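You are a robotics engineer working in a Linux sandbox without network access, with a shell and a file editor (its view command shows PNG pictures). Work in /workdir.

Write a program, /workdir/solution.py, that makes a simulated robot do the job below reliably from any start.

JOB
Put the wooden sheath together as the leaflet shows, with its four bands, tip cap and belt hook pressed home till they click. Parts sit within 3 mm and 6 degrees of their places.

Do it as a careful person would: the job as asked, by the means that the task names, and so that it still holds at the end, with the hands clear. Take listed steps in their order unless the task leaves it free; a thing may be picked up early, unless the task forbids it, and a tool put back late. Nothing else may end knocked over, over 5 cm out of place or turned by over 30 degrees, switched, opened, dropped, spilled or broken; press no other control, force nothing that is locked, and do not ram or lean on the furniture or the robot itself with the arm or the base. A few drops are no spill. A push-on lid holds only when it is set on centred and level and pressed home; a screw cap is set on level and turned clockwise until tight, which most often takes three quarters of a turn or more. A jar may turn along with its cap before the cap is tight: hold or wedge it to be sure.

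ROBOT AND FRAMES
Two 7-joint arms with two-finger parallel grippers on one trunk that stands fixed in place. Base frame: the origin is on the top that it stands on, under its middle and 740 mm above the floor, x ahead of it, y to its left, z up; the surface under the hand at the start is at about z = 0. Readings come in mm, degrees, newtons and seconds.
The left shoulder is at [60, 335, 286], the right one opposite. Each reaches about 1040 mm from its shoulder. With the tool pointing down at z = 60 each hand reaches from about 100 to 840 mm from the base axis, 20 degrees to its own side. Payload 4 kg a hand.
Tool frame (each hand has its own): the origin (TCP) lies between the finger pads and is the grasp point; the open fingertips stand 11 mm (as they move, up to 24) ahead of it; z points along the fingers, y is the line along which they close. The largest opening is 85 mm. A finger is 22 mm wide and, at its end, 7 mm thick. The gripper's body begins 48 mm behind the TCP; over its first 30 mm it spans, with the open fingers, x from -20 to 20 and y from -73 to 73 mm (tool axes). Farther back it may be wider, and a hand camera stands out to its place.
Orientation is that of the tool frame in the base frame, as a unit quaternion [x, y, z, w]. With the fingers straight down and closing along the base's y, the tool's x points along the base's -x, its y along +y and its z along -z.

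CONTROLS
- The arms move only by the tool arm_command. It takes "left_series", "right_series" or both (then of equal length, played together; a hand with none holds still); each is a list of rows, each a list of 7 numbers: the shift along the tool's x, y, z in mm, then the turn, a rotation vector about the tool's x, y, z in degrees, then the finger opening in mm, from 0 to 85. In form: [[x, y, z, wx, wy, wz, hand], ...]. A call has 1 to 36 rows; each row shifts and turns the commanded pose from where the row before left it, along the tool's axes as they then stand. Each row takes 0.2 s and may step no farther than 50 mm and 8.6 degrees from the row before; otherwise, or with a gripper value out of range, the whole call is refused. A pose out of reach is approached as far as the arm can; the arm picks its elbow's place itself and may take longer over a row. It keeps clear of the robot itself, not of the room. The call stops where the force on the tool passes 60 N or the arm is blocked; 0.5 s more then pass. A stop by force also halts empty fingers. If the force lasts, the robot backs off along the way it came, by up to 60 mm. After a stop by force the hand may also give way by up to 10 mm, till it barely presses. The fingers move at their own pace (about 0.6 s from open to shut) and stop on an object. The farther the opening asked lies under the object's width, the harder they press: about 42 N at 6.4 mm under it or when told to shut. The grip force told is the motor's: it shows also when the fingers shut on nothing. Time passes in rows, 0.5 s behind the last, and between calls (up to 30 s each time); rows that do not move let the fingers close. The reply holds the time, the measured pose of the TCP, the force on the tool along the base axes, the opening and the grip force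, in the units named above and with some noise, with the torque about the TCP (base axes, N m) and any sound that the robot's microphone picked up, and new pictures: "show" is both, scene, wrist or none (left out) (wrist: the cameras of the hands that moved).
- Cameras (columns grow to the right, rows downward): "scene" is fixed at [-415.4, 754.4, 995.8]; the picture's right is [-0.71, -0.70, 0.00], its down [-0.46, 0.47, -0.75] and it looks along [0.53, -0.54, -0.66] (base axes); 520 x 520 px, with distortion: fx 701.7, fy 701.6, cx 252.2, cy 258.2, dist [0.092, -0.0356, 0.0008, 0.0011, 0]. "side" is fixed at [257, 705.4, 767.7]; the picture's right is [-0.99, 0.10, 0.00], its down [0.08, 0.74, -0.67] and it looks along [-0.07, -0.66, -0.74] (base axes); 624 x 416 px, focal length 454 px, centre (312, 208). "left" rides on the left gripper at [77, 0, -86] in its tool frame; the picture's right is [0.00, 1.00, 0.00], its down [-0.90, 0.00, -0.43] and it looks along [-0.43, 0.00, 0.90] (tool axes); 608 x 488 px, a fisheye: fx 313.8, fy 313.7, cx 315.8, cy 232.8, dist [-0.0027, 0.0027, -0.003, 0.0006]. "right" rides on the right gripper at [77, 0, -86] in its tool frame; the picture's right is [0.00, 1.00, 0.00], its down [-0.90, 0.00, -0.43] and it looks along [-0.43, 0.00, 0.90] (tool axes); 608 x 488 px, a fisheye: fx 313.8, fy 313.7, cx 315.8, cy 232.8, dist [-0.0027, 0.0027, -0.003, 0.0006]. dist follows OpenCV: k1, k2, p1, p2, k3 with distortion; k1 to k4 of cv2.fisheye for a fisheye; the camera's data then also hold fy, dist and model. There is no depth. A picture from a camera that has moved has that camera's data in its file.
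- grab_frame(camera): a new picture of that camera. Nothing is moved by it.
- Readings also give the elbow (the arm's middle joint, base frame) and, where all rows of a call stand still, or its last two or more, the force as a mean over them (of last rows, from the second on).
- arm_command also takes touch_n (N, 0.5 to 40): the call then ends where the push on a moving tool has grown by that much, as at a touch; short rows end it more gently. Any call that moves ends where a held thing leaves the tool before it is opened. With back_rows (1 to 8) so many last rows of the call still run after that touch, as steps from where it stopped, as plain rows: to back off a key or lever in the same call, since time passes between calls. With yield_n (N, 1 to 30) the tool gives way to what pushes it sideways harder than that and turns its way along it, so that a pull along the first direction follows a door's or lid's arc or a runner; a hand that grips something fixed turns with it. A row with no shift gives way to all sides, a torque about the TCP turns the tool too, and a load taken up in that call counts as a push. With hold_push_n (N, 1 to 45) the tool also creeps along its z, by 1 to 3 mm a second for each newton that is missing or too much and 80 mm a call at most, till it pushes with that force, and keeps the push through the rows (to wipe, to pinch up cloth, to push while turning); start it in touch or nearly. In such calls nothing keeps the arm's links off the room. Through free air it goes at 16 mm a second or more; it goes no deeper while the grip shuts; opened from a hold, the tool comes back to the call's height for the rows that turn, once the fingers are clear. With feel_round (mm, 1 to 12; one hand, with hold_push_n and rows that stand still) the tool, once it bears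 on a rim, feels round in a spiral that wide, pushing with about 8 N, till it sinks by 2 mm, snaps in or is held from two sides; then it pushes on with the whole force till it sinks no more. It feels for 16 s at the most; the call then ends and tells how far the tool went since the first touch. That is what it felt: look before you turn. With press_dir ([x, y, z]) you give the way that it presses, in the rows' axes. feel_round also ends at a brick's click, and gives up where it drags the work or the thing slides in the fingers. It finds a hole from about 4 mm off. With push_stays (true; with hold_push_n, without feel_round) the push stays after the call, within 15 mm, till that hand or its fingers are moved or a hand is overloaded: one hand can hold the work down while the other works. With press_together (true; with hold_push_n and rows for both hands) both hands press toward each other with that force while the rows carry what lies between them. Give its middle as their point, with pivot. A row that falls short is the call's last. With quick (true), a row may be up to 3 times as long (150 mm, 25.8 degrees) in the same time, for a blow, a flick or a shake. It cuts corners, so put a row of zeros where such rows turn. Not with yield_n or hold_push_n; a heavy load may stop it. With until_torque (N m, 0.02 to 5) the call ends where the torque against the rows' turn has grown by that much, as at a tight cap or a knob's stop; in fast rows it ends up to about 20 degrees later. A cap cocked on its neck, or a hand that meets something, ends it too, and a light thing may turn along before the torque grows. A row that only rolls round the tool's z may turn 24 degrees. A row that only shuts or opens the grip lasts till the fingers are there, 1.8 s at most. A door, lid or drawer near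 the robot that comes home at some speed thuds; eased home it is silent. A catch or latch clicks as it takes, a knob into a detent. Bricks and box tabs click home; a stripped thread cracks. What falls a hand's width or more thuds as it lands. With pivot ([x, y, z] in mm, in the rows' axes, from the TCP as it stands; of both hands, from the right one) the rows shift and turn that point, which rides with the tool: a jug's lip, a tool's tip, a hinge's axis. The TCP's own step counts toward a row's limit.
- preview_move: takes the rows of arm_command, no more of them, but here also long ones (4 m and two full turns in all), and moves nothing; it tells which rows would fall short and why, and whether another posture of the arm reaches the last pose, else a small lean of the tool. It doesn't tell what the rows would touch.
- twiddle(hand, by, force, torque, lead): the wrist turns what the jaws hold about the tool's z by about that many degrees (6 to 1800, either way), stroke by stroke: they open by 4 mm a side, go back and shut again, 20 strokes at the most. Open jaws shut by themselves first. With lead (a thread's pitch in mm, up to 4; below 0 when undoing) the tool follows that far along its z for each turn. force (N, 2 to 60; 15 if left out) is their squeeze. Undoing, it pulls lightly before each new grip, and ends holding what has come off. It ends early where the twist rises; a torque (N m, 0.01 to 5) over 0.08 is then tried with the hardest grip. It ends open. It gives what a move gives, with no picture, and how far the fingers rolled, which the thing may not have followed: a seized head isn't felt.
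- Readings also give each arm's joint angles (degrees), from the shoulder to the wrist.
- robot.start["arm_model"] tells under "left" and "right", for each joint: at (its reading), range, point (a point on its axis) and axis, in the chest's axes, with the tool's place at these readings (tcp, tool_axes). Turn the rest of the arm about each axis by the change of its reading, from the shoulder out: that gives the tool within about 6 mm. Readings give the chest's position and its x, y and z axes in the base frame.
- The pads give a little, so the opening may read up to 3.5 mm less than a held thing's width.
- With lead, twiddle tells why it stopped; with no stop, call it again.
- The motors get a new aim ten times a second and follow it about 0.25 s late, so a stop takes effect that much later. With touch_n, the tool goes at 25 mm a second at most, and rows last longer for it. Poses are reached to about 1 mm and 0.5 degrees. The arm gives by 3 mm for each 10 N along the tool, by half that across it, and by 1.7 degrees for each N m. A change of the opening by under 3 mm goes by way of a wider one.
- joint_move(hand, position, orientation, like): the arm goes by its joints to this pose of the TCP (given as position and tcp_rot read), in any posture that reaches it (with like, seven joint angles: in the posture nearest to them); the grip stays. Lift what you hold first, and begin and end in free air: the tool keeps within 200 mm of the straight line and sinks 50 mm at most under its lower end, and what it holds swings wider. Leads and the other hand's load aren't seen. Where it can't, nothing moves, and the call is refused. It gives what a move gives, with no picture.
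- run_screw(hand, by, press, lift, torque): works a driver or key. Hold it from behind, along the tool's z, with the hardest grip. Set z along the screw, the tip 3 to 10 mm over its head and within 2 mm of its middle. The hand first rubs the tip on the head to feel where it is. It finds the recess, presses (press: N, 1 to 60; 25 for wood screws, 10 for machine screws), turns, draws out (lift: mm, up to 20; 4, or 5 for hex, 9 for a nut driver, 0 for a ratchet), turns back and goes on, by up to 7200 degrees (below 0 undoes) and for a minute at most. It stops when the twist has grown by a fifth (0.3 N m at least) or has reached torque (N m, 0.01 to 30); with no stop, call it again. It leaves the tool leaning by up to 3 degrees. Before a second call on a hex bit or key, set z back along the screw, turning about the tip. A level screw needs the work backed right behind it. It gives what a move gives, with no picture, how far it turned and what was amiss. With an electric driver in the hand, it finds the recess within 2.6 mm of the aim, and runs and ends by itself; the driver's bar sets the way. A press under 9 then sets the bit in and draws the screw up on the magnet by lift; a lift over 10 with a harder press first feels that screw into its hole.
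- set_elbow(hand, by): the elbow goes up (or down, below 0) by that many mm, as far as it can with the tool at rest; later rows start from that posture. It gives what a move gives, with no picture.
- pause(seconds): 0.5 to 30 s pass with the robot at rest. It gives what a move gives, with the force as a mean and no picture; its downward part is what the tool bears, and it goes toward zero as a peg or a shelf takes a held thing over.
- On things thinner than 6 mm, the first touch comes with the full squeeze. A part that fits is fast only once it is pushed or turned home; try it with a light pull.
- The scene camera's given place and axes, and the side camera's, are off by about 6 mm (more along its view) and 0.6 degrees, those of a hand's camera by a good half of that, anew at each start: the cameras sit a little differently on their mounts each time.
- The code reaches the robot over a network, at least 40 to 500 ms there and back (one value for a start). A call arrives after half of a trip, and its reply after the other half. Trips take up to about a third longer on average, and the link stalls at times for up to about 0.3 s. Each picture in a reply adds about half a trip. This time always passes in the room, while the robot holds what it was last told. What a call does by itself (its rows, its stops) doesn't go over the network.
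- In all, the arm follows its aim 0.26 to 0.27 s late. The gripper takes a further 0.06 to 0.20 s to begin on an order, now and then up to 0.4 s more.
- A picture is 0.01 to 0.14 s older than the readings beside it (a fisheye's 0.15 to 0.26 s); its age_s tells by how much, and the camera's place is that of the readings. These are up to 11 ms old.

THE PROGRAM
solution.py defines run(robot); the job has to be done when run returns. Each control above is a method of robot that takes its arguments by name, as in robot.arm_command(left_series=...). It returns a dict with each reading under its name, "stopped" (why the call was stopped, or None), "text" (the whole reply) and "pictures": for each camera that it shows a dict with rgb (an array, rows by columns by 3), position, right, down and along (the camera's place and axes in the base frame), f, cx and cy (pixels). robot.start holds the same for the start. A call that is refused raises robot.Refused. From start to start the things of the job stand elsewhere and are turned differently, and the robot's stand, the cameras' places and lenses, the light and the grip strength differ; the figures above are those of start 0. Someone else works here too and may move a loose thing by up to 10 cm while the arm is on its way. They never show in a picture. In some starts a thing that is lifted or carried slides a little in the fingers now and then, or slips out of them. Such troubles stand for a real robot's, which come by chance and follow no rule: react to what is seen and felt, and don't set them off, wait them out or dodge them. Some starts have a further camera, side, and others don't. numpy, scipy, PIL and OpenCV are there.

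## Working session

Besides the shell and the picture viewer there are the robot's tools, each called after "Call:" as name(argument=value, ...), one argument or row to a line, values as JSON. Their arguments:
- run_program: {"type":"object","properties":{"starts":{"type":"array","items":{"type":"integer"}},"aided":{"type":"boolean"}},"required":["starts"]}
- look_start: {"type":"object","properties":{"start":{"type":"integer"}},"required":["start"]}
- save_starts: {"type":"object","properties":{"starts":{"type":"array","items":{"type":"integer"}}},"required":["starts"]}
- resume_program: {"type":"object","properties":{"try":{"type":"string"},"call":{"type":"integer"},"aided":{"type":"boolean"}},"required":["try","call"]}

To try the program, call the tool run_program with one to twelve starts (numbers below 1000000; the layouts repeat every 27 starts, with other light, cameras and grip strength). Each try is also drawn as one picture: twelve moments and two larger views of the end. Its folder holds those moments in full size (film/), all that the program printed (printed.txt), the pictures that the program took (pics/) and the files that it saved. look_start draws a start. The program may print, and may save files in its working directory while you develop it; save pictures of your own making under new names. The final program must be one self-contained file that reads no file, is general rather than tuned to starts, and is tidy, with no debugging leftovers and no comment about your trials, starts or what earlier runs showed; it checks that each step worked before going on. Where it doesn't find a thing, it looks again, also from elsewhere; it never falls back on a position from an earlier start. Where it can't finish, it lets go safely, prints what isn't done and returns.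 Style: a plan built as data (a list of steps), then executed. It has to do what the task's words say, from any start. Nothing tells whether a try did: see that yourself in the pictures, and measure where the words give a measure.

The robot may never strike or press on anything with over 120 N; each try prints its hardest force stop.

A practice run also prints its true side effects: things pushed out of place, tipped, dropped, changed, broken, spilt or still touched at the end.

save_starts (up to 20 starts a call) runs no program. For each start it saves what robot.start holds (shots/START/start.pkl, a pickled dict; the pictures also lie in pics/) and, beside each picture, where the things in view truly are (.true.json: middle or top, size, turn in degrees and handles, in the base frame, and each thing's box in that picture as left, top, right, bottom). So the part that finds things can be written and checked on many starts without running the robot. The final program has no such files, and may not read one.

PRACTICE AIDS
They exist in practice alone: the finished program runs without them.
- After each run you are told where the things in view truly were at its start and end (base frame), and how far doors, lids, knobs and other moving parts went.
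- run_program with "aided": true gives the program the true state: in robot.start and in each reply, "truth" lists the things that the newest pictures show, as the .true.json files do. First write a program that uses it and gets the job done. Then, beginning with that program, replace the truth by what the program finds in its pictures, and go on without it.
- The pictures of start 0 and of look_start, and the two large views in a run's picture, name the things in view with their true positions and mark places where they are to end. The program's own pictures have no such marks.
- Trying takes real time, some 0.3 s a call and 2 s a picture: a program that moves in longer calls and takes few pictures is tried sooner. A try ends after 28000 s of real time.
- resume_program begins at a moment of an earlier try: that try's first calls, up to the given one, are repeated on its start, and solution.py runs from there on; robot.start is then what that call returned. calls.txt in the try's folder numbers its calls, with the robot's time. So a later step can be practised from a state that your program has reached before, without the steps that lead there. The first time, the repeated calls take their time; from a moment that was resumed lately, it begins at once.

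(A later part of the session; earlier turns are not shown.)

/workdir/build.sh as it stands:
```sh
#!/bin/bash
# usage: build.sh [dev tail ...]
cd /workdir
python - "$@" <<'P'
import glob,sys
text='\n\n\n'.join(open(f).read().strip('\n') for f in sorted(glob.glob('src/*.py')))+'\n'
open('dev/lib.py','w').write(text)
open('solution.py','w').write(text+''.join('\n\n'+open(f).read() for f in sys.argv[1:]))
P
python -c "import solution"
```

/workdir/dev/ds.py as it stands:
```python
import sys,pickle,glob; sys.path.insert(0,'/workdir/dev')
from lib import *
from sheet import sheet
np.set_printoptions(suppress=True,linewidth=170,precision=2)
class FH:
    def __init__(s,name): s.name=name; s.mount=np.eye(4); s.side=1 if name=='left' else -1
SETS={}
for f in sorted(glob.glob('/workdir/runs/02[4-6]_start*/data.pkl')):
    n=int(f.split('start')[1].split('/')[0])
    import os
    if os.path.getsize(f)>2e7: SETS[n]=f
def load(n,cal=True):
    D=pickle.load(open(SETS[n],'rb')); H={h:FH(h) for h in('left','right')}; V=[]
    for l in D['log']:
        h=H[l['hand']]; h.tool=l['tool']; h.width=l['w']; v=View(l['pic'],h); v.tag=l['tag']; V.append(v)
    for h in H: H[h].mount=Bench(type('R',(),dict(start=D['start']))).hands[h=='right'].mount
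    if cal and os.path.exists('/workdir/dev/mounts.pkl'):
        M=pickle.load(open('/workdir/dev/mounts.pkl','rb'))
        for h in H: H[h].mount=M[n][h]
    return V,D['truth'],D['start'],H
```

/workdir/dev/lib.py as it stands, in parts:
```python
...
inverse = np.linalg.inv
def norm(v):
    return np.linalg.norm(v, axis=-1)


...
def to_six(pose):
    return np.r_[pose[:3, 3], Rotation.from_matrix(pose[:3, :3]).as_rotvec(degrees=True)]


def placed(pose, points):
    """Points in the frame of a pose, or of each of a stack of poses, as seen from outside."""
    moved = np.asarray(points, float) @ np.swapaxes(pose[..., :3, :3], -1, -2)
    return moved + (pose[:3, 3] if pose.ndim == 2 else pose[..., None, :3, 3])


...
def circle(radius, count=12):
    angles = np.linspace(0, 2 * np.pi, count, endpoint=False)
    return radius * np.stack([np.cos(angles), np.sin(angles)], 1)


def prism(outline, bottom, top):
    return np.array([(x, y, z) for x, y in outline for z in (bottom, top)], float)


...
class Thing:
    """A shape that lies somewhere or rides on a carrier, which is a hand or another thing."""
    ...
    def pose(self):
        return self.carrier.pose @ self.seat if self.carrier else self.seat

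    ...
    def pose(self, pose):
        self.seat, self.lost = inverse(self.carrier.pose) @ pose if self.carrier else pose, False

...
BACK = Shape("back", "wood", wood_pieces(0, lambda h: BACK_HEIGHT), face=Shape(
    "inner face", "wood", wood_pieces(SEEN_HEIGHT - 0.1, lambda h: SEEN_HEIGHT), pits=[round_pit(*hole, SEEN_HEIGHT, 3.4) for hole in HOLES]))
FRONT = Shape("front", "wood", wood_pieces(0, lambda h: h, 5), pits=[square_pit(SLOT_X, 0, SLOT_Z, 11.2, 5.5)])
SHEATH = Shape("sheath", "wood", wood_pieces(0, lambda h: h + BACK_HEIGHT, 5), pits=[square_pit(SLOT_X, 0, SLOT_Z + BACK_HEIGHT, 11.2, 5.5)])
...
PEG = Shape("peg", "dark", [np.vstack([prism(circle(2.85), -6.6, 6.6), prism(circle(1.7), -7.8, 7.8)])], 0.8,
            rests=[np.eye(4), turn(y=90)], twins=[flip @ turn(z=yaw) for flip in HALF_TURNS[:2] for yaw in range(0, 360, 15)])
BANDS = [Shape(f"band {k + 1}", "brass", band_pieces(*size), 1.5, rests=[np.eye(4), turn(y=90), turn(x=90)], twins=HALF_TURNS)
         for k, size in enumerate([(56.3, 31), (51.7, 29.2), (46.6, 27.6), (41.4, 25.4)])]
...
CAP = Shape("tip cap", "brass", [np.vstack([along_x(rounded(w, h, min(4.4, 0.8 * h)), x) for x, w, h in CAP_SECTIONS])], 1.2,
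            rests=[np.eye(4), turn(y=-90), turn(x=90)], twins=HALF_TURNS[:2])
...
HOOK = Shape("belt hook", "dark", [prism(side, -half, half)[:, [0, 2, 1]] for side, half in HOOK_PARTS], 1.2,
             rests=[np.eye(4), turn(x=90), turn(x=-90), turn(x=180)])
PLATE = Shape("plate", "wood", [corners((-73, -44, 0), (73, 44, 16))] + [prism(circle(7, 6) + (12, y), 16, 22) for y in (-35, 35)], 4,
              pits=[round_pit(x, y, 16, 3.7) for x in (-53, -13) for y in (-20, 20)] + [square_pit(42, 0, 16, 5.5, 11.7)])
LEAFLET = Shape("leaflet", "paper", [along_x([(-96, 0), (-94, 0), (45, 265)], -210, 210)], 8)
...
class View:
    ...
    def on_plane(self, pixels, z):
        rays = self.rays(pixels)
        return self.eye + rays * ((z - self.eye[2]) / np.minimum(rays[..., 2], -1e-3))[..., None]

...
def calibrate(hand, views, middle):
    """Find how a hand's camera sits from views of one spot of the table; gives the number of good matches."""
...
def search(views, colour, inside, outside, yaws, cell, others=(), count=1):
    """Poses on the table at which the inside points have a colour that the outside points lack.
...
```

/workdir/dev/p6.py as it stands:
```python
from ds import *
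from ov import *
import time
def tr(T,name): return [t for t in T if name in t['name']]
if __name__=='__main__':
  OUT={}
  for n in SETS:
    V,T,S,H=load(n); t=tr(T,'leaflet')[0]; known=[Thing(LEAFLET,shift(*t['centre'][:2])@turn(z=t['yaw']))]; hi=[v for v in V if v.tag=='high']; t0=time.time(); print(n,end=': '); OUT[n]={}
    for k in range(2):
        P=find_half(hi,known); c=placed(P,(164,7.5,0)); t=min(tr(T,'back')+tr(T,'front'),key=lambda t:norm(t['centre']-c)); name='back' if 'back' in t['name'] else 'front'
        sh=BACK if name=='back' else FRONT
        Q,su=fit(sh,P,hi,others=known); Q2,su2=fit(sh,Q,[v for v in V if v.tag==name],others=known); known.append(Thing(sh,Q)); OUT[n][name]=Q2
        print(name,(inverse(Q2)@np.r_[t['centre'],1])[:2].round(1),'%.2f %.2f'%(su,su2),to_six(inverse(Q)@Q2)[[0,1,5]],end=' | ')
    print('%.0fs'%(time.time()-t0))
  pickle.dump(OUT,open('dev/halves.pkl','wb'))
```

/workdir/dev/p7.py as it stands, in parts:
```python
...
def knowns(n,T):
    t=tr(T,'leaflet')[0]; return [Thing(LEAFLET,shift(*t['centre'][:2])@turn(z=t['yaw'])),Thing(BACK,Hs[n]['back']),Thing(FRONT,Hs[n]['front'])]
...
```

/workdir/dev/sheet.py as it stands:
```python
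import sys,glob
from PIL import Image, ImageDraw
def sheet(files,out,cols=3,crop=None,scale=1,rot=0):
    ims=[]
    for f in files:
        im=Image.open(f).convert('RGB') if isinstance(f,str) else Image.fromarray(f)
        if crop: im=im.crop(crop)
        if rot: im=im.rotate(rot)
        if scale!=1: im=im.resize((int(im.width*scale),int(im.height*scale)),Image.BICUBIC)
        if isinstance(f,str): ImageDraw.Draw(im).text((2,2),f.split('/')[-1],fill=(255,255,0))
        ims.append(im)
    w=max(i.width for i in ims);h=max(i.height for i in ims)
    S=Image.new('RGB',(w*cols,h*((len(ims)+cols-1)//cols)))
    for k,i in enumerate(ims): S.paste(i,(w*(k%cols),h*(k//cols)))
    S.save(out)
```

```bash
cd /workdir && cat dev/p7.py dev/collect.py dev/ov.py; cat runs/027_start13/trace.txt; ls runs/027_start13; grep -l calibrate dev/p*.py dev/q*.py
```

```text
from ds import *
from ov import *
from p6 import tr
import time
Hs=pickle.load(open('/workdir/dev/halves.pkl','rb'))
def shape_of(t):
    n=t['name']
    return PEG if 'peg' in n else CAP if 'cap' in n else HOOK if 'hook' in n else BANDS[{58:0,53:1,48:2,43:3}[int(max(t['size']))]] if 'band' in n else None
def knowns(n,T):
    t=tr(T,'leaflet')[0]; return [Thing(LEAFLET,shift(*t['centre'][:2])@turn(z=t['yaw'])),Thing(BACK,Hs[n]['back']),Thing(FRONT,Hs[n]['front'])]
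if __name__=='__main__':
  OUT=[];PL={}
  for n in SETS:
    V,T,S,H=load(n); hi=[v for v in V if v.tag=='high']; K=knowns(n,T); t0=time.time(); print(n,end=': ')
    PL[n]=find_plate(hi,K); print(to_six(inverse(K[2].pose)@PL[n])[[0,1,5]].round() if PL[n] is not None else None,end=' ')
    for t in T:
        sh=shape_of(t)
        if sh is None: continue
        c=np.array(t['centre'],float); W=[v for v in V if v.tag==t['name'] and norm(v.pixels(c)-(315,195))<45]
        if not W: continue
        W=[min(W,key=lambda v:norm(v.pixels(c)-(315,190)))]
        cands=BANDS+[CAP] if sh.colour=='brass' else [PEG,HOOK]
        R=[recognise(W+hi,s,c,(0,11) if s is PEG else (0,),K) for s in cands]; k=cands.index(sh); sc,P=R[k]; e=placed(P,sh.middle)-c
        print('%s%.2f/%.2f%s'%(sh.name[0] if sh is not HOOK else 'h',sc,max(r[0] for j,r in enumerate(R) if j!=k),'' if norm(e)<1.6 else e.round(1)),end=' ')
        OUT.append((n,sh.name,P,c,sc))
    print('%.0fs'%(time.time()-t0),flush=True)
  pickle.dump(OUT,open('dev/small.pkl','wb')); pickle.dump(PL,open('dev/plates.pkl','wb'))
import pickle, time
class Rec:
    def __init__(s, r): s.r = r; s.start = r.start; s.arm = []; s.pre = []
    def __getattr__(s, n):
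        f = getattr(s.r, n)
        def g(**kw):
            out = f(**kw)
            if 'left_position' in out: s.arm.append({k: v for k, v in out.items() if k not in ('pictures', 'truth', 'text')})
            if n == 'preview_move' and 'short' in out['text']: s.pre.append(out['text'].split('(')[1][7:35])
            if n == 'set_elbow': s.pre.append('E')
            if out.get('stopped'): print('  STOP', out['stopped'])
            for t in out.get('truth') or []: TRUTH[(t['name'], tuple(t['centre']))] = t
            if n == 'grab_frame': s.pic = out['pictures'][kw['camera']]
            return out
        return g
TRUTH = {}
class Dummy:
    def __init__(s, solid): s.solid = solid
    def solids(s): return [s.solid]
def run(robot):
    for t in robot.start['truth']: TRUTH[(t['name'], tuple(t['centre']))] = t
    rec = Rec(robot); b = Bench(rec); log = []
    named = lambda n: [t for t in TRUTH.values() if n in t['name']]
    def look(tag, *a, **k):
        v = b.look(*a, **k)
        if v is None: print('no look', tag, np.round(a[0]))
        else: log.append(dict(tag=tag, hand=v.hand.name, tool=v.tool, w=v.opening, pic=rec.pic))
        return v
    try:
        t = named('leaflet')[0]; b.note_leaflet(shift(*t['centre'][:2]) @ turn(z=t['yaw']))
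        n, d = b.wall; along = np.cross(UP, n); print('wall', n.round(), round(d))
        if abs(n[0]) > .5: spots = [(x, y) for y, xs in ((400, (380, 130)), (130, (130, 380)), (-130, (380, 130)), (-400, (130, 380))) for x in xs]
        else: spots = [(x, -n[1] * y) for x, ys in ((130, (-60, 190)), (380, (190, -60)), (630, (-60, 190)), (880, (190, -60))) for y in ys]
        for x, y in spots: look('high', np.array([x, y, 0.]), 380)
        for name in ('back', 'front'):
            t = named(name)[0]; look(name, np.array(t['centre'], float), 240, yaw=(named('front')[0]['yaw'] + 90, True))
        f = named('front')[0]; c = (np.array(named('back')[0]['centre']) + f['centre']) / 2.
        look('plate', c - 270 * turn(z=f['yaw'])[:3, 0], 240)
        small = [t for t in TRUTH.values() if max(t['size']) < 100]
        while small:
            p = b.active.tool[:3, 3]; t = min(small, key=lambda t: norm(np.array(t['centre']) - p)); small.remove(t)
            v = look(t['name'], np.array(t['centre'], float), 175)
            if 'hook' in t['name']: look('hook side', np.array(t['centre'], float), 175, lean=30, yaw=(t['yaw'] + 90, True))
        for h in sorted(b.hands, key=lambda h: h is not b.active):
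            P = np.array([330., -30 * h.side, 0]) if abs(n[0]) > .5 else np.array([420., -n[1] * 100, 0])
            az = np.degrees(np.arctan2(P[1] - 335 * h.side, P[0] - 60))
            for yaw, lean, dist in ((-110, -15, 230), (-60, 15, 190), (0, -15, 170), (60, 15, 230), (110, -15, 190)):
                look('cal', P, dist, lean=lean, yaw=(az + 180 + yaw, False), hands=[h])
    finally:
        pickle.dump(dict(log=log, truth=list(TRUTH.values()), start=robot.start), open('data.pkl', 'wb')); pickle.dump(rec.arm, open('arm.pkl', 'wb'))
        if b.wall: print('views', len(log), 'calls', len(rec.arm), 'elbow gap', min(b.wall[1] - np.array(a[h + '_elbow']) @ b.wall[0] for a in rec.arm for h in ('left', 'right')), 'tucks', rec.pre.count('E'), len(rec.pre) - rec.pre.count('E'), set(rec.pre))
from lib import *
def overlay(view,items,scale=2,crop=None,size=None,img=None):
    """items: (shape,pose) or arrays of points; crop: (centre point, half px)"""
    im=cv2.resize(view.rgb if img is None else img,None,fx=scale,fy=scale,interpolation=cv2.INTER_CUBIC)
    for k,it in enumerate(items):
        P=placed(it[1],visible_outline(view,*it)[0]) if isinstance(it,tuple) else np.array(it,float).reshape(-1,3)
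        for u,v in (view.pixels(P)+.5)*scale-.5:
            if 0<=u<im.shape[1]-1 and 0<=v<im.shape[0]-1: im[int(round(v)):int(round(v))+2,int(round(u)):int(round(u))+2]=[(0,255,255),(255,0,255),(0,0,255),(0,255,0)][k%4]
    if crop is not None:
        c=((view.pixels(np.array(crop[0],float))+.5)*scale).round().astype(int); h=np.broadcast_to(crop[1],2)*scale
        im=np.pad(im,((2000,2000),(2000,2000),(0,0)))[c[1]+2000-h[1]:c[1]+2000+h[1],c[0]+2000-h[0]:c[0]+2000+h[0]]
    return im
def grey(x,lo=0,hi=1): return np.dstack([(ramp(x,lo,hi)*255).astype(np.uint8)]*3)
== look the table over @0 t=0 cpu=2
      2 r [ 460.9 -316.5  344.7] F [-0.3  0.2  0.0] w 85.3  ["right joints allow a turn about the tool's z of: [250.0, -150.0]"]
      3 r [ 490.9 -420.1  346.1] F [-0.1 -0.3 -0.1] w 85.3  ["right joints allow a turn about the tool's z of: [190.0, -210.0]"]
      5 l [488.6 202.8 310.0] F [-0.2 -0.4  0.7] w 85.1  ["left joints allow a turn about the tool's z of: [160.0, -250.0]"]
      6 l [514.7 280.4 310.3] F [-0.4  0.1 -0.4] w 85.1  ["left joints allow a turn about the tool's z of: [260.0, -150.0]"]
      7 l [404.5 357.2 277.4] F [ 0.8 -0.6  0.2] w 85.1  ["left joints allow a turn about the tool's z of: [360.0, -50.0]"]
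      10 l [496.6 398.3 329.0] F [ 0.9 -0.1  0.0] w 85.1  ["left joints allow a turn about the tool's z of: [250.0, -160.0]"]
      11 l [490.0 420.2 345.9] F [-0.1  0.2  0.1] w 85.1  ["left joints allow a turn about the tool's z of: [210.0, -200.0]"]
      13 r [399.7  65.9 288.7] F [-2.1 -0.2  1.1] w 85.3  ["right joints allow a turn about the tool's z of: [230.0, -190.0]"]
      14 r [212.6 315.8 255.6] F [-0.7  0.3 -0.1] w 85.3  ["right joints allow a turn about the tool's z of: [260.0, -140.0]"]
      18 r [164.9  96.0 278.2] F [ 0.1 -0.7  0.1] w 85.3  ["right joints allow a turn about the tool's z of: [260.0, -180.0]"]
      21 r [415.7  93.5 275.5] F [0.9 0.1 0.2] w 85.3  ["right joints allow a turn about the tool's z of: [290.0, -120.0]"]
      24 r [ 403.6 -171.9  277.0] F [-0.0 -0.8 -0.0] w 85.3  ["right joints allow a turn about the tool's z of: [300.0, -70.0]"]
      27 r [ 496.4 -367.7  330.6] F [-0.3  0.6 -0.5] w 85.3  ["right joints allow a turn about the tool's z of: [260.0, -140.0]"]
      28 r [ 490.5 -420.0  345.4] F [-0.2 -0.1  0.1] w 85.3  ["right joints allow a turn about the tool's z of: [240.0, -170.0]"]
      30 l [257.5 -25.0 296.9] F [-0.1 -0.7 -0.1] w 85.1  ["left joints allow a turn about the tool's z of: [300.0, -110.0]"]
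      31 l [  81.8 -128.5  276.0] F [-0.3 -0.2  0.3] w 85.1  ["left joints allow a turn about the tool's z of: [320.0, -70.0]"]
      34 l [394.6  -5.4 263.9] F [ 0.7  0.5 -0.1] w 85.1  ["left joints allow a turn about the tool's z of: [200.0, -210.0]"]
      35 l [ 212.7 -314.7  255.1] F [-0.7 -0.3 -0.1] w 85.1  ["left joints allow a turn about the tool's z of: [140.0, -250.0]"]
      39 l [ 409.8 -284.9  256.7] F [0.9 0.1 0.4] w 85.1  ["left joints allow a turn about the tool's z of: [140.0, -250.0]"]
      42 l [378.2 -17.1 127.5] F [ 0.2  0.2 -0.5] w 85.1  ["left joints allow a turn about the tool's z of: [100.0, -340.0]"]
      45 l [329.7 -30.6  99.5] F [-0.3  0.3  0.1] w 85.1  ["left joints allow a turn about the tool's z of: [170.0, -280.0]"]
      48 l [304.7  14.3  67.7] F [ 0.2 -0.2 -0.2] w 85.1  ["left joints allow a turn about the tool's z of: [240.0, -260.0]"]
      51 l [349.5 -30.4 134.5] F [-0.2 -0.3  0.1] w 85.1  ["left joints allow a turn about the tool's z of: [280.0, -180.0]"]
      54 l [305.7 -72.8  87.5] F [-0.2 -0.1 -0.0] w 85.1  ["left joints allow a turn about the tool's z of: [340.0, -90.0]"]
      58 l [479.8 380.3 329.2] F [ 0.5 -0.1  0.9] w 85.1  ["left joints allow a turn about the tool's z of: [180.0, -190.0]"]
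      59 l [489.1 418.5 344.3] F [-0.2  0.4  0.5] w 85.1  ["left joints allow a turn about the tool's z of: [170.0, -200.0]"]
      61 r [324.4  41.5 142.6] F [ 0.1  0.4 -0.4] w 85.3  ["right joints allow a turn about the tool's z of: [110.0, -340.0]"]
      62 r [304.6  72.5 127.7] F [-0.3  0.5  0.0] w 85.3  ["right joints allow a turn about the tool's z of: [90.0, -340.0]"]
      65 r [330.4  31.0 100.4] F [ 0.0 -0.2  0.0] w 85.3  ["right joints allow a turn about the tool's z of: [180.0, -280.0]"]
      68 r [303.4 -14.1  66.6] F [-0.2  0.1 -0.2] w 85.3  ["right joints allow a turn about the tool's z of: [260.0, -240.0]"]
      71 r [319.8  47.1 134.4] F [0.3 0.2 0.4] w 85.3  ["right joints allow a turn about the tool's z of: [280.0, -170.0]"]
      74 r [380.0  16.7  87.3] F [ 0.2 -0.0 -0.1] w 85.3  ["right joints allow a turn about the tool's z of: [340.0, -100.0]"]
    fit#0 survey leaflet support 0.42 d [-4.8 -6.3  0.0] [-0.0  0.0 -0.3] at [500.8  21.2 132.5]
        truth sheath leaflet [526.0, 19.0, 133.0] -91.0 0 [0.0, 265.0]
  take_stock @76 ['back', 'front', 'belt hook', 'peg', 'peg', 'peg', 'peg', 'band 1', 'band 2', 'band 3', 'band 4', 'tip cap', 'plate']
      78 r [278.6 110.3 122.7] F [0.3 0.3 0.8] w 85.3  ["right joints allow a turn about the tool's z of: [220.0, -230.0]"]
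      79 r [193.7  63.8 141.1] F [-0.2 -0.5  0.5] w 85.3  ["right joints allow a turn about the tool's z of: [40.0, -310.0]"]
    fit#1 find_halves back support 0.92 d [-3.9  0.2  0.0] [-0.0  0.0  0.6] at [243.1  68.3   5.5]
        truth sheath back [243.0, 69.0, 6.0] -103.0 90 [0.0, 11.0]
    fit#2 find_halves front support 0.80 d [-1.1  0.3 -0.0] [ 0.0 -0.0  0.6] at [243.2  65.5   9.2]
        truth sheath back [243.0, 69.0, 6.0] -103.0 90 [0.0, 11.0]
      82 r [285.3  23.5 142.8] F [ 0.5 -0.2 -0.1] w 85.3  ["right joints allow a turn about the tool's z of: [70.0, -300.0]"]
    fit#3 find_halves back support 0.77 d [-5.4  3.3  0.0] [-0.0  0.0 -0.6] at [338.0  29.8   5.5]
        truth carved sheath front [338.0, 26.0, 9.0] -89.0 0 [0.0, 19.0]
    fit#4 find_halves front support 0.97 d [-2.1  3.2  0.0] [-0.0 -0.0 -0.7] at [338.1  26.6   9.2]
        truth carved sheath front [338.0, 26.0, 9.0] -89.0 0 [0.0, 19.0]
    fit#5 find_plate plate support 0.18 d [ 0.9 -0.9 -0.0] [-0.0 -0.0  0.4] at [273.4 339.1  11.0]
        truth sheath peg [279.0, 284.0, 8.0] 173.0 0 [0.0, 16.0]
      85 r [ 268.8 -147.7   85.7] F [-0.2 -0.4 -0.3] w 85.3  ["right joints allow a turn about the tool's z of: [50.0, -350.0]"]
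      89 r [ 186.3 -165.6   87.0] F [-0.4  0.2 -0.1] w 85.3  ["right joints allow a turn about the tool's z of: [70.0, -360.0]"]
      92 r [ 282.1 -250.0   85.8] F [ 0.3 -0.4  0.1] w 85.3  ["right joints allow a turn about the tool's z of: [150.0, -360.0]"]
      95 r [ 324.2 -210.9   86.1] F [-0.3  0.2 -0.5] w 85.3  ["right joints allow a turn about the tool's z of: [160.0, -350.0]"]
      98 r [ 283.3 -336.3   86.0] F [-0.4 -0.1  0.3] w 85.3  ["right joints allow a turn about the tool's z of: [150.0, -360.0]"]
    found band 1 [55 59 64 78 49] [ 308.6 -187.1   15.5]
    found band 1 [60 74 71 61 40] [ 182.3 -215.6   15.5]
    found band 1 [60 65 84 74 51] [ 284.5 -301.2   15.5]
    found band 1 [78 77 75 71 48] [ 349.4 -255.1   15.5]
    found band 1 [34 37 37 38 81] [ 258.4 -377.8   28.1]
      101 r [ 367.0 -122.6   85.5] F [ 0.5 -0.4  1.6] w 85.3  ["right joints allow a turn about the tool's z of: [190.0, -300.0]"]
      102 r [250.2 158.2  87.6] F [-0.6 -0.5  0.6] w 85.3  ["right joints allow a turn about the tool's z of: [260.0, -200.0]"]
      103 r [154.5 214.4  87.6] F [-0.1 -0.0  0.0] w 85.3  ["right joints allow a turn about the tool's z of: [300.0, -130.0]"]
    found belt hook [60] [101.5 239.3  13.0]
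      107 r [318.6 227.2  79.8] F [ 0.8 -0.3 -0.0] w 85.3  ["right joints allow a turn about the tool's z of: [310.0, -90.0]"]
      110 r [373.9 218.1  77.6] F [0.1 0.2 0.1] w 85.3  ["right joints allow a turn about the tool's z of: [310.0, -80.0]"]
      113 r [371.4 146.8  80.1] F [-0.5 -0.4 -0.2] w 85.3  ["right joints allow a turn about the tool's z of: [260.0, -190.0]"]
      116 r [180.8 -19.5  78.7] F [-0.6 -0.8 -0.1] w 85.3  ["right joints allow a turn about the tool's z of: [310.0, -190.0]"]
      119 r [ 337.6 -319.8   78.6] F [-0.1 -0.8  0.1] w 85.3  ["right joints allow a turn about the tool's z of: [360.0, -150.0]"]
      122 r [ 265.7 -404.3   80.4] F [-0.4 -0.4  0.1] w 85.3  ["right joints allow a turn about the tool's z of: [360.0, -140.0]"]
      125 r [ 256.1 -234.0   77.4] F [ 0.0  0.1 -0.1] w 85.3  ["right joints allow a turn about the tool's z of: [360.0, -130.0]"]
      128 r [157.5 243.7  63.9] F [-0.0  0.8 -0.1] w 85.3  ["right joints allow a turn about the tool's z of: [310.0, -110.0]"]
    found peg [71] [325.4 231.5   7.8]
    found peg [72] [156.7  24.5   7.8]
    found peg [61] [ 87.7 256.0   2.9]
== put peg 1 in @129 t=232 cpu=42
  take @129 peg right lean 0 w6 open 22 cost 0.0 at [156.7  24.5  33.4] yaw -105
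      131 r [179.3  69.9  76.9] F [ 0.4  0.2 -0.4] w 21.4  ["right joints allow a turn about the tool's z of: [190.0, -220.0]"]
      132 r [155.8  24.7  78.3] F [-0.2 -0.6 -0.1] w 21.4  ["right joints allow a turn about the tool's z of: [180.0, -240.0]"]
    fit#6 confirm peg support 0.99 d [-0.1 -0.1 -0.0] [-0.0 -0.0  3.5] at [156.6  24.7   7.8]
        truth sheath peg [157.0, 25.0, 8.0] 86.0 0 [0.0, 16.0]
      134 r [156.4  23.2  34.7] F [-0.7 -0.2  0.7] w 21.4 touch ["right joints allow a turn about the tool's z of: [160.0, -240.0]"]
      135 r [156.5  25.6  33.2] F [-0.5  0.7 -0.5] w 21.4  ["right joints allow a turn about the tool's z of: [160.0, -240.0]"]
      136 r [156.7  24.4  33.5] F [-0.1  0.8  0.3] w 21.4  ["right joints allow a turn about the tool's z of: [160.0, -240.0]"]
      137 r [156.8  24.6  33.4] F [0.7 0.0 0.5] w 21.4  ["right joints allow a turn about the tool's z of: [150.0, -240.0]"]
      138 r [156.7  24.6  33.5] F [ 0.7  0.3 -0.1] w 21.4  ["right joints allow a turn about the tool's z of: [160.0, -240.0]"]
      139 r [155.5  24.5  33.0] F [-0.2 -0.2 -0.3] w 21.4  ["right joints allow a turn about the tool's z of: [160.0, -240.0]"]
      140 r [155.8  24.5  33.1] F [0.2 0.0 0.0] w 6.2  ["right joints allow a turn about the tool's z of: [160.0, -240.0]"]
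      141 r [156.9  24.3  39.8] F [ 0.8 -0.1 -0.1] w 6.2  ["right joints allow a turn about the tool's z of: [160.0, -240.0]"]
      142 r [157.0  24.5  78.5] F [ 0.2  0.3 -0.5] w 6.2  ["right joints allow a turn about the tool's z of: [180.0, -240.0]"]
      144 r [223.6  -0.4  83.0] F [-0.1  0.0  0.2] w 6.2  ["right joints allow a turn about the tool's z of: [190.0, -240.0]"]
    fit#7 look_in_hand peg support 0.41 d [ 0.1 -0.0  0.0] [-0.0 -0.3 -0.0] at [223.9  -0.1  57.7]
        truth sheath peg [224.0, 0.0, 58.0] 69.0 3 [50.0, 66.0]
    fit#8 confirm back support 0.96 d [-0.4 -1.1  0.0] [-0.0 -0.0  0.1] at [242.0  68.6   5.5]
        truth sheath back [243.0, 69.0, 6.0] -103.0 90 [0.0, 11.0]
  sink @145 
      146 r [223.1  -1.2  47.3] F [1.0 0.8 0.9] w 6.2 touch ["right joints allow a turn about the tool's z of: [200.0, -240.0]"]
      147 r [222.7  -1.4  46.5] F [-0.3  0.4 -0.2] w 6.2  ["right joints allow a turn about the tool's z of: [200.0, -240.0]"]
      148 r [222.8   0.1  46.5] F [0.3 0.4 0.8] w 6.2  ["right joints allow a turn about the tool's z of: [200.0, -240.0]"]
      149 r [223.1  -1.7  46.6] F [ 0.5  0.2 -0.4] w 6.2  ["right joints allow a turn about the tool's z of: [200.0, -240.0]"]
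      150 r [223.1  -0.9  45.9] F [-0.1  0.3 -0.5] w 6.2  ["right joints allow a turn about the tool's z of: [200.0, -240.0]"]
      151 r [222.7  -0.4  46.0] F [0.0 0.0 0.2] w 6.2  ["right joints allow a turn about the tool's z of: [200.0, -240.0]"]
      152 r [223.1  -0.3  37.3] F [0.0 0.9 0.1] w 6.2 touch ["right joints allow a turn about the tool's z of: [200.0, -240.0]", "stopped in row 7 (right hand): the force on the tool changed by as much as was asked; the commanded pose now lies on the row's line, as far along as the tool got"]
      153 r [223.1  -0.2  37.2] F [-0.1 -0.1  0.0] w 22.2  ["right joints allow a turn about the tool's z of: [200.0, -240.0]"]
      154 r [222.8  -0.6  82.5] F [-0.3 -0.4 -0.4] w 22.2  ["right joints allow a turn about the tool's z of: [200.0, -240.0]"]
    fit#9 confirm back support 0.96 d [0.2 0.3 0.0] [-0.0 -0.0 -0.0] at [242.3  68.4   5.5]
        truth sheath back [243.0, 69.0, 6.0] -100.0 90 [0.0, 11.0]
== put peg 2 in @155 t=271 cpu=43
  take @155 peg right lean 0 w6 open 22 cost 0.0 at [325.4 231.5  33.4] yaw -119
      157 r [325.3 232.1  77.4] F [0.1 0.6 0.5] w 22.2  ["right joints allow a turn about the tool's z of: [200.0, -200.0]"]
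    fit#10 confirm peg support 0.84 d [ 0.4 -0.1 -0.0] [ 0.0 -0.0 -1.3] at [325.1 231.2   7.8]
        truth sheath peg [325.0, 231.0, 8.0] -169.0 0 [0.0, 16.0]
      159 r [325.6 231.1  35.3] F [0.8 0.1 0.1] w 22.2 touch ["right joints allow a turn about the tool's z of: [200.0, -210.0]"]
      160 r [324.7 231.1  34.2] F [0.0 0.2 0.3] w 22.2  ["right joints allow a turn about the tool's z of: [200.0, -210.0]"]
      161 r [324.7 230.7  32.8] F [-1.0 -0.1 -0.3] w 22.2  ["right joints allow a turn about the tool's z of: [200.0, -210.0]"]
      162 r [325.4 231.9  33.7] F [0.3 0.3 0.5] w 22.2  ["right joints allow a turn about the tool's z of: [200.0, -210.0]"]
      163 r [325.7 230.9  33.5] F [-0.1  0.3  0.2] w 22.2  ["right joints allow a turn about the tool's z of: [200.0, -210.0]"]
      164 r [324.5 231.6  33.3] F [-0.2 -0.3 -0.3] w 22.2  ["right joints allow a turn about the tool's z of: [200.0, -210.0]"]
      165 r [324.5 231.6  33.3] F [0.2 0.0 0.5] w 6.0  ["right joints allow a turn about the tool's z of: [200.0, -210.0]"]
      166 r [324.4 231.1  38.8] F [ 0.5  0.2 -0.3] w 6.0  ["right joints allow a turn about the tool's z of: [200.0, -210.0]"]
      167 r [324.9 231.6  77.4] F [ 0.3  0.0 -0.5] w 6.0  ["right joints allow a turn about the tool's z of: [200.0, -200.0]"]
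      169 r [208.7 195.7  82.6] F [-0.2  0.1 -0.3] w 6.0  ["right joints allow a turn about the tool's z of: [180.0, -210.0]"]
    fit#11 look_in_hand peg support 0.44 d [ 0.1 -0.0  0.0] [-0.0 -0.2 -0.0] at [208.7 195.9  57.1]
        truth sheath peg [209.0, 196.0, 57.0] -151.0 2 [49.0, 65.0]
    fit#12 confirm back support 0.90 d [-0.3  2.5  0.0] [-0.0  0.0 -0.1] at [244.8  68.8   5.5]
        truth sheath back [243.0, 69.0, 6.0] -100.0 90 [0.0, 11.0]
  sink @170 
      171 r [211.1 195.7  48.8] F [ 0.4  0.5 -0.2] w 6.0 touch ["right joints allow a turn about the tool's z of: [180.0, -210.0]"]
      172 r [211.6 196.4  46.6] F [ 0.2  0.4 -0.3] w 6.0  ["right joints allow a turn about the tool's z of: [180.0, -210.0]"]
      173 r [211.0 196.0  47.1] F [ 0.5  0.3 -0.1] w 6.0  ["right joints allow a turn about the tool's z of: [180.0, -210.0]"]
      174 r [211.0 195.9  46.9] F [-0.5  1.0  0.2] w 6.0  ["right joints allow a turn about the tool's z of: [180.0, -210.0]"]
      175 r [211.7 196.8  45.9] F [-0.1  0.7  0.1] w 6.0  ["right joints allow a turn about the tool's z of: [170.0, -210.0]"]
      176 r [211.0 196.0  46.9] F [-0.4  0.6  0.0] w 6.0  ["right joints allow a turn about the tool's z of: [180.0, -210.0]"]
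      177 r [210.4 196.2  37.3] F [ 0.5 -0.3  3.5] w 6.0 touch ["right joints allow a turn about the tool's z of: [180.0, -210.0]"]
      178 r [210.3 196.6  36.4] F [ 0.1 -0.1  0.4] w 22.1  ["right joints allow a turn about the tool's z of: [180.0, -210.0]"]
      179 r [210.1 195.9  80.8] F [-0.7  0.8  0.2] w 22.1  ["right joints allow a turn about the tool's z of: [180.0, -210.0]"]
    fit#13 confirm back support 0.90 d [-0.1 -0.1  0.0] [-0.0  0.0  0.0] at [244.7  68.9   5.5]
        truth sheath back [243.0, 68.0, 6.0] -97.0 90 [0.0, 11.0]
== put peg 3 in @180 t=306 cpu=44
  TROUBLE no way was found to move the peg @180
calls.txt
film
film.png
fits.pkl
pics
printed.txt
solution.py
state_129.pkl
state_155.pkl
state_180.pkl
trace.txt
dev/p4.py
dev/p5.py
```

```bash
cd /workdir && cat dev/p4.py dev/p5.py dev/p6.py dev/p8.py dev/p9.py dev/p10.py
```

```text
from ds import *
R=[]
for n in list(SETS)[:10]:
    V,T,S,H=load(n); out=[]
    W=[v for v in V if v.tag=='cal']; mid=np.mean([v.on_plane(np.array([315.,170]),0) for v in W],0)
    for mode in (0,1):
        for h in H.values():
            U=[v for v in W if v.hand is h]
            if mode:
                M=np.array([inverse(v.tool)@v.told for v in U]); N=shift(76.82,0,-86.1); N[:3,:3]=Rotation.from_matrix(M[:,:3,:3]).mean().as_matrix()
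                h.bias=np.mean([v.told[:3,3]-(v.tool@N)[:3,3] for v in U],0)
                for v in U: v.told=v.tool@N
            calibrate(h,U,mid)
        P=[p for p in match_grain(W,mid,6) if W[p[0]].hand is not W[p[1]].hand]
        sg=np.array([W[p[0]].hand.side for p in P]); d=np.array([p[2]-p[3] for p in P])*sg[:,None]
        out+=list(np.median(d,0)[:2])
    print(n,np.array(out),(H['left'].bias-H['right'].bias)[:2]); R.append(out)
print(np.sqrt(np.mean(np.square(R),0)))
from ds import *
import lib
src=open('/workdir/dev/lib.py').read()
ns={}; exec(src.replace('(6, 0.05), (6, 0.3)','(6, 0.0)'),ns)
R=[];M={}
for n in SETS:
    V,T,S,H=load(n,False); M[n]={}
    for h in H.values():
        W=[v for v in V if v.hand is h and v.tag=='cal']; mid=np.mean([v.on_plane(np.array([315.,170]),0) for v in W],0); m0=h.mount
        g0=ns['calibrate'](h,W,mid); p,e,a=pad_edges(W); r0=np.median(dot(e-W[0].pixels(placed(W[0].tool,p)),a).reshape(6,6),1); m1=h.mount
        h.mount=m0; g=calibrate(h,W,mid); p,e,a=pad_edges(W); r=np.median(dot(e-W[0].pixels(placed(W[0].tool,p)),a).reshape(6,6),1)
        R.append(np.r_[r0,r,g0,g,to_six(inverse(m1)@h.mount)]); M[n][h.name]=h.mount
R=np.array(R); print(R.mean(0)); print(R.std(0)); print(np.sort(R[:,13])[:8]); pickle.dump(M,open('dev/mounts.pkl','wb'))
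from ds import *
from ov import *
import time
def tr(T,name): return [t for t in T if name in t['name']]
if __name__=='__main__':
  OUT={}
  for n in SETS:
    V,T,S,H=load(n); t=tr(T,'leaflet')[0]; known=[Thing(LEAFLET,shift(*t['centre'][:2])@turn(z=t['yaw']))]; hi=[v for v in V if v.tag=='high']; t0=time.time(); print(n,end=': '); OUT[n]={}
    for k in range(2):
        P=find_half(hi,known); c=placed(P,(164,7.5,0)); t=min(tr(T,'back')+tr(T,'front'),key=lambda t:norm(t['centre']-c)); name='back' if 'back' in t['name'] else 'front'
        sh=BACK if name=='back' else FRONT
        Q,su=fit(sh,P,hi,others=known); Q2,su2=fit(sh,Q,[v for v in V if v.tag==name],others=known); known.append(Thing(sh,Q)); OUT[n][name]=Q2
        print(name,(inverse(Q2)@np.r_[t['centre'],1])[:2].round(1),'%.2f %.2f'%(su,su2),to_six(inverse(Q)@Q2)[[0,1,5]],end=' | ')
    print('%.0fs'%(time.time()-t0))
  pickle.dump(OUT,open('dev/halves.pkl','wb'))
from p7 import *
PL=pickle.load(open('dev/plates.pkl','rb'))
for n in SETS:
    V,T,S,H=load(n); hi=[v for v in V if v.tag=='high']; K=knowns(n,T)+[Thing(PLATE,PL[n])]; t0=time.time(); print(n,end=': ')
    def rep(F,names,tol):
        ts=[np.array(t['centre'],float) for t in T if any(k in t['name'] for k in names)]; o=''
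        for sc,p in F[:7]:
            d=min(norm((c-p)[:2]) for c in ts); o+=('%d'%(sc*100) if d<tol else '(%d)'%(sc*100))+' '
        print(o,end='| ')
    rep(find_spots(hi,'brass',14,15,K[:1]),('band','cap'),20); F=find_spots(hi,'dark',15,10,K[:1]); rep(F[:2],('hook',),20)
    F=find_spots(hi,'dark',7,3.5,K); F=[f for f in F if min(norm(f[1]-t['centre']) for t in tr(T,'hook'))>35]; rep(F,('peg',),7)
    F=find_spots(hi,'dark',19,3.5,[K[0]]); rep([f for f in F if BACK.crossed(placed(inverse(K[1].pose),f[1]),placed(inverse(K[1].pose),[f[1]*(1,1,0)]))[0]],('peg',),7)
    print('%.0fs'%(time.time()-t0))
from p7 import *
PL=pickle.load(open('dev/plates.pkl','rb'))
for n in (0,10,12,3,6,7):
    V,T,S,H=load(n); hi=[v for v in V if v.tag=='high']; K=knowns(n,T)+[Thing(PLATE,PL[n])]
    F=find_spots(hi,'dark',7,3.5,K); F=[f for f in F if min(norm(f[1]-t['centre']) for t in tr(T,'hook')+tr(T,'peg'))>30]
    print(n,[(int(s*100),p[:2].round().astype(int).tolist()) for s,p in F[:6]])
from lay import truth
A=np.array([t['centre'] for n in range(27) for t in truth(n) if max(t['size'])<100]); print(A.min(0),A.max(0), np.sort(A[:,0])[:8])
from p7 import *
solids=[prism(circle(48,24),0,36),corners((-90,-28,92),(70,28,105)),np.vstack([prism(circle(18)-(3,0),105,105),prism(circle(18)-(90,0),600,600)]),prism(circle(47,24)+(60,335),0,160),prism(circle(47,24)+(60,-335),0,160)]
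ims=[]; c=np.array([10,0,70.]); it=[(Shape('x','wood',[s],3),np.eye(4)) for s in solids]
for n in (6,0,8,15):
    V,T,S,H=load(n); W=sorted([v for v in V if v.shows(c+corners((-40,-40,-40),(40,40,40))).all()],key=lambda v:norm(v.eye-c))
    for v in W[:1]: ims.append(overlay(v,it,2,(c,112)))
for n,cam,cc in((0,'scene',(0,0,130)),(3,'scene',(0,0,130)),(0,'side',(0,0,100)),(15,'scene',(60,-335,120))):
    S=pickle.load(open(f'shots/{n}/start.pkl','rb')); ims.append(overlay(View(S['pictures'][cam]),it,2,(cc,112)))
sheet(ims,'pics/a.png',4)
```

```bash
cd /workdir && ./build.sh && cat > dev/c1.py <<'E'
from ds import *
import time
M={}
for n in SETS:
    V,T,S,H=load(n,False); M[n]={}
    for h in H.values():
        W=[v for v in V if v.hand is h and v.tag=='cal']; gz=lambda v:v.on_plane(np.array([315.,170]),0); mid=np.mean([gz(v) for v in W],0); m0=h.mount
        g0=calibrate(h,W,mid); m1=h.mount
        X=sorted([v for v in V if v.hand is h and v.tag!='cal' and norm(gz(v)-mid)<260],key=lambda v:norm(gz(v)-mid))[:5]
        t0=time.time(); g=calibrate(h,W+X,mid); M[n][h.name]=h.mount
        print(n,h.name[0],g0,g,len(X),to_six(m1@inverse(m0))[3:],'|',to_six(h.mount@inverse(m1))[3:],h.mount[:3,3]-m1[:3,3],'%.1f'%(time.time()-t0))
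pickle.dump(M,open('dev/mounts2.pkl','wb'))
E
python dev/c1.py
```

```text
0 l 178 450 5 [0.31 0.44 0.53] | [-0.08  0.04 -0.23] [-0.17 -0.53 -0.01] 5.0
0 r 166 338 5 [0.2  0.21 0.29] | [ 0.05 -0.   -0.01] [ 0.03  0.21 -0.11] 3.9
1 l 235 756 5 [-0.28  0.02  0.36] | [-0.03 -0.21 -0.34] [ 0.48 -0.41  0.91] 6.5
1 r 286 474 4 [-0.01 -0.22 -0.22] | [-0.11 -0.02  0.21] [ 0.19 -0.22 -0.46] 4.0
8 l 257 634 5 [ 0.03 -0.5   0.09] | [-0.09 -0.22 -0.31] [ 0.55 -0.66  0.96] 5.0
8 r 255 255 0 [ 0.04 -0.26 -0.33] | [ 0.   -0.01  0.  ] [0.   0.01 0.14] 1.8
10 l 189 545 5 [-0.08 -0.19 -0.08] | [0.01 0.02 0.06] [-0.2   0.07  0.3 ] 4.3
10 r 154 259 3 [-0.51 -0.24  0.43] | [ 0.11  0.17 -0.37] [-0.25  0.03 -1.16] 2.7
11 l 119 194 4 [-0.27  0.19 -0.09] | [-0.12 -0.22 -0.14] [ 1.07 -0.61 -0.7 ] 3.0
11 r 248 719 5 [ 0.53  0.22 -0.45] | [-0.07 -0.06  0.43] [ 0.4   0.12 -0.68] 5.2
12 l 308 804 5 [ 0.13 -0.17  0.68] | [ 0.06  0.07 -0.34] [-0.35 -0.12  0.44] 4.7
12 r 365 427 2 [ 0.21 -0.36 -0.24] | [-0.25  0.01  0.35] [ 0.45 -0.58 -1.71] 3.0
13 l 58 232 5 [ 0.17  0.28 -0.18] | [-0.15  0.05  0.3 ] [ 0.06 -0.42 -1.04] 4.8
13 r 77 132 5 [-0.09 -0.27 -0.46] | [-0.27  0.12  0.34] [ 0.18 -0.64 -2.24] 3.8
3 l 140 354 4 [-0.13 -0.09 -0.11] | [ 0.02 -0.04 -0.1 ] [ 0.11 -0.04  0.11] 3.8
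3 r 128 292 5 [0.18 0.3  0.09] | [-0.06 -0.09  0.02] [ 0.42 -0.23 -0.23] 3.4
4 l 158 252 3 [-0.27 -0.39  0.25] | [ 0.08 -0.17 -0.5 ] [ 0.62 -0.17  0.17] 3.5
4 r 93 281 5 [ 0.01  0.08 -0.22] | [-0.19 -0.07  0.37] [ 0.67 -0.3  -1.36] 3.8
5 l 203 429 3 [-0.14  0.22  0.3 ] | [ 0.04 -0.03 -0.14] [ 0.08 -0.02  0.19] 3.8
5 r 138 294 5 [0.57 0.1  0.22] | [-0.16  0.02  0.11] [ 0.08 -0.45 -0.57] 4.0
7 l 113 337 5 [-0.08 -0.62 -0.38] | [0.05 0.08 0.19] [ 0.06  0.3  -1.6 ] 4.0
7 r 243 329 2 [-0.34  0.16 -0.67] | [ 0.09 -0.17  0.  ] [ 0.91  0.29 -1.15] 2.8
14 l 340 994 5 [-0.16  0.09  0.52] | [ 0.03  0.06 -0.01] [-0.27  0.15  0.1 ] 6.5
14 r 310 540 2 [-0.12 -0.12 -0.07] | [-0.11 -0.06  0.36] [ 0.19 -0.08  0.12] 4.2
15 l 263 547 5 [ 0.22 -0.04  0.37] | [-0.01 -0.07  0.09] [ 0.48  0.04 -0.76] 4.8
15 r 153 239 3 [-0.13 -0.26  0.69] | [-0.04  0.01 -0.48] [-0.49 -0.57  1.82] 2.8
18 l 229 543 5 [-0.14  0.14 -0.09] | [-0.03 -0.04  0.17] [ 0.79  0.08 -2.27] 4.5
18 r 218 318 5 [-0.23  0.34 -0.47] | [-0.16 -0.03  0.17] [ 0.31 -0.44 -0.56] 3.9
6 l 241 746 5 [ 0.19  0.01 -0.11] | [ 0.02 -0.04  0.31] [0.14 0.41 0.05] 5.7
6 r 251 417 2 [-0.16 -0.22 -0.38] | [-0.25  0.04  0.25] [-0.14 -0.66 -0.09] 3.7
9 l 318 716 5 [ 0.03  0.03 -0.34] | [-0.   -0.04  0.14] [0.02 0.13 0.46] 4.5
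9 r 442 661 2 [ 0.04 -0.16 -0.28] | [-0.11  0.03 -0.1 ] [-0.1  -0.5  -0.09] 3.4
```

```bash
cd /workdir && cat > dev/c2.py <<'E'
from p7 import *
import lib
PL=pickle.load(open('dev/plates.pkl','rb')); SM=pickle.load(open('dev/small.pkl','rb'))
SH={s.name:s for s in (BACK,FRONT,SHEATH,PEG,CAP,HOOK,PLATE,LEAFLET,*BANDS)}
def spots(views, colour, z, radius, others):
    inside = prism(np.vstack([circle(0.75 * radius, 12), circle(0.35 * radius, 6)]), z, z)
    found = search(views, colour, inside, prism(circle(2 * radius + 4, 16), z, z), [0], min(radius / 2, 4), others, 30)
    return [(score,placed(pose, (0, 0, z))) for score, pose in found if score > 0.08 and pose[0, 3] > -45 and abs(pose[1, 3]) < 615]
for n in SETS:
    V,T,S,H=load(n); hi=[v for v in V if v.tag=='high']; K=knowns(n,T)+[Thing(PLATE,PL[n])]+[Thing(SH[s[1]],s[2]) for s in SM if s[0]==n and s[1]!='peg']
    pegs=[np.array(t['centre'],float) for t in T if 'peg' in t['name'] and t['centre'][2]<12]
    F=spots(hi,'dark',7,3.5,K); o=''
    for sc,p in F[:10]:
        d=min(norm((c-p)[:2]) for c in pegs); k=min(K[1:],key=lambda k:norm((placed(k.pose,k.shape.skin)-p)[:,:2]).min()); dk=norm((placed(k.pose,k.shape.skin)-p)[:,:2]).min()
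        o+=('%d'%(sc*100) if d<7 else '(%d)'%(sc*100))+('' if dk>30 else '%s%d'%(k.shape.name[:3],dk))+' '
    print(n,len(pegs),o,flush=True)
E
python dev/c2.py
```

```text
0 3 61 42 37bac12 (32)bac0 (32)fro1 
1 4 73pla20 58bac26 57 54pla26 (34)fro1 (32)bac1 (31)tip1 (31)bel2 (29)tip1 (29)ban1 
8 4 58 53 50pla7 47 (34) (33) (32)bac1 (32)fro1 (30)ban1 (29)tip0 
10 3 68 67bac26 61 (51)bac9 (48)bel15 (41)bel3 (36)bel19 (36)bac15 
11 3 54 51bac28 49pla19 (34)bel3 (32)bac2 (32)ban0 (31)fro1 (30) (29)ban1 (29)bel0 
12 3 61bel24 54 47 (35)bac1 (32)fro0 (32)bel0 (29)bel1 (29)ban0 (29)ban1 (29)ban0 
13 4 52 46 41 40pla12 (32)bac1 (32)tip0 (31)fro1 (31) (30)ban1 (29)ban0 
3 4 72 68 64 61 (32)bac0 (32)ban1 (31)fro0 (30)bel0 
4 4 66 59 57 42 (32)ban1 (31)ban0 (31)fro0 (31)tip0 (31)ban0 (29)bel2 
5 3 53pla25 52bel22 51 (33)bel1 (32)bac0 (32)fro1 (29)ban2 (29)ban0 (29)ban1 (29)fro0 
7 4 65 61 43 37pla7 (32)bac1 (31)fro1 (31)bel1 (30)bel0 (30) (29)bel1 
14 3 58 57 38pla8 (33) (32)bac1 (31)fro1 (31)ban0 (29)ban1 (29)ban2 (29)ban1 
15 4 65 62 59 48 (32)bac1 (31)fro0 (31)bel1 (29)bel1 (29)bel0 (29)ban3 
18 4 52 45 43bac11 (34)bel1 34bac13 (32)bac2 (31)fro0 (30)ban3 (29)ban1 (29)ban2 
6 4 61bac24 59 58pla17 (55)bel0 55 (32)bac0 (31)ban1 (31)fro1 (31)ban2 (31)ban0 
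9 3 71 60 44bac9 (35)bac1 (32)fro1 (29)ban1 (29)ban1 (29)ban0 (29)ban2 (29)ban2 
```

```bash
cd /workdir && ls runs/027_start13/pics | head -80 | tr '\n' ' '; cat runs/027_start13/pics/$(ls runs/027_start13/pics | grep json | sed -n 5p); head -c 900 runs/027_start13/calls.txt
```

```text
000_left.json 000_left.png 000_right.json 000_right.png 000_scene.json 000_scene.png 000_side.json 000_side.png 011_left.json 011_left.png 022_right.json 022_right.png 025_right.json 025_right.png 029_right.json 029_right.png 032_right.json 032_right.png 041_left.json 041_left.png 048_left.json 048_left.png 051_left.json 051_left.png 055_left.json 055_left.png 058_left.json 058_left.png 062_left.json 062_left.png 065_left.json 065_left.png 071_left.json 071_left.png 080_right.json 080_right.png 083_right.json 083_right.png 087_right.json 087_right.png 090_right.json 090_right.png 095_right.json 095_right.png 100_right.json 100_right.png 104_right.json 104_right.png 109_right.json 109_right.png 112_right.json 112_right.png 116_right.json 116_right.png 120_right.json 120_right.png 123_right.json 123_right.png 130_right.json 130_right.png 134_right.json 134_right.png 137_right.json 137_right.png 140_right.json 140_right.png 144_right.json 144_right.png 147_right.json 147_right.png 150_right.json 150_right.png 153_right.json 153_right.png 157_right.json 157_right.png 161_right.json 161_right.png 175_right.json 175_right.png {"position": [378.4, 402.9, 378.8], "right": [0.8669, 0.4984, -0.0023], "down": [0.4902, -0.8518, 0.1843], "along": [0.0899, -0.1609, -0.9828], "f": 313.8, "cx": 315.8, "cy": 232.8, "fy": 313.7, "dist": [-0.0027, 0.0027, -0.003, 0.0006], "model": "fisheye", "age_s": 0.239}1 2.1 s preview_move
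2 5.7 s arm_command
3 8.9 s arm_command
4 9.3 s preview_move
5 12.9 s arm_command
6 16.5 s arm_command
7 20.3 s arm_command
8 20.6 s grab_frame
9 22.3 s preview_move
10 26.0 s arm_command
11 28.0 s arm_command
12 28.3 s preview_move
13 32.0 s arm_command
14 34.8 s arm_command
15 37.1 s set_elbow
16 37.4 s grab_frame
17 37.9 s preview_move
18 40.5 s arm_command
19 40.8 s grab_frame
20 41.3 s preview_move
21 43.9 s arm_command
22 44.2 s grab_frame
23 44.7 s preview_move
24 47.3 s arm_command
25 47.6 s grab_frame
26 48.1 s preview_move
27 51.7 s arm_command
28 53.7 s arm_command
29 54.1 s preview_move
30 57.9 s arm_command
31 60.1 s arm_command
32 60.4 s grab_frame
33 61.0 s preview_move
34 64.8 s arm_command
35 68.2 s arm_command
36 70.9 s set_elbow
37 71.2 s grab_frame
38 71.8 s preview_move
39 74.2 s arm_command
40 74.5 s grab_frame
41 75.0 s preview_move
42 78.4 s a
```

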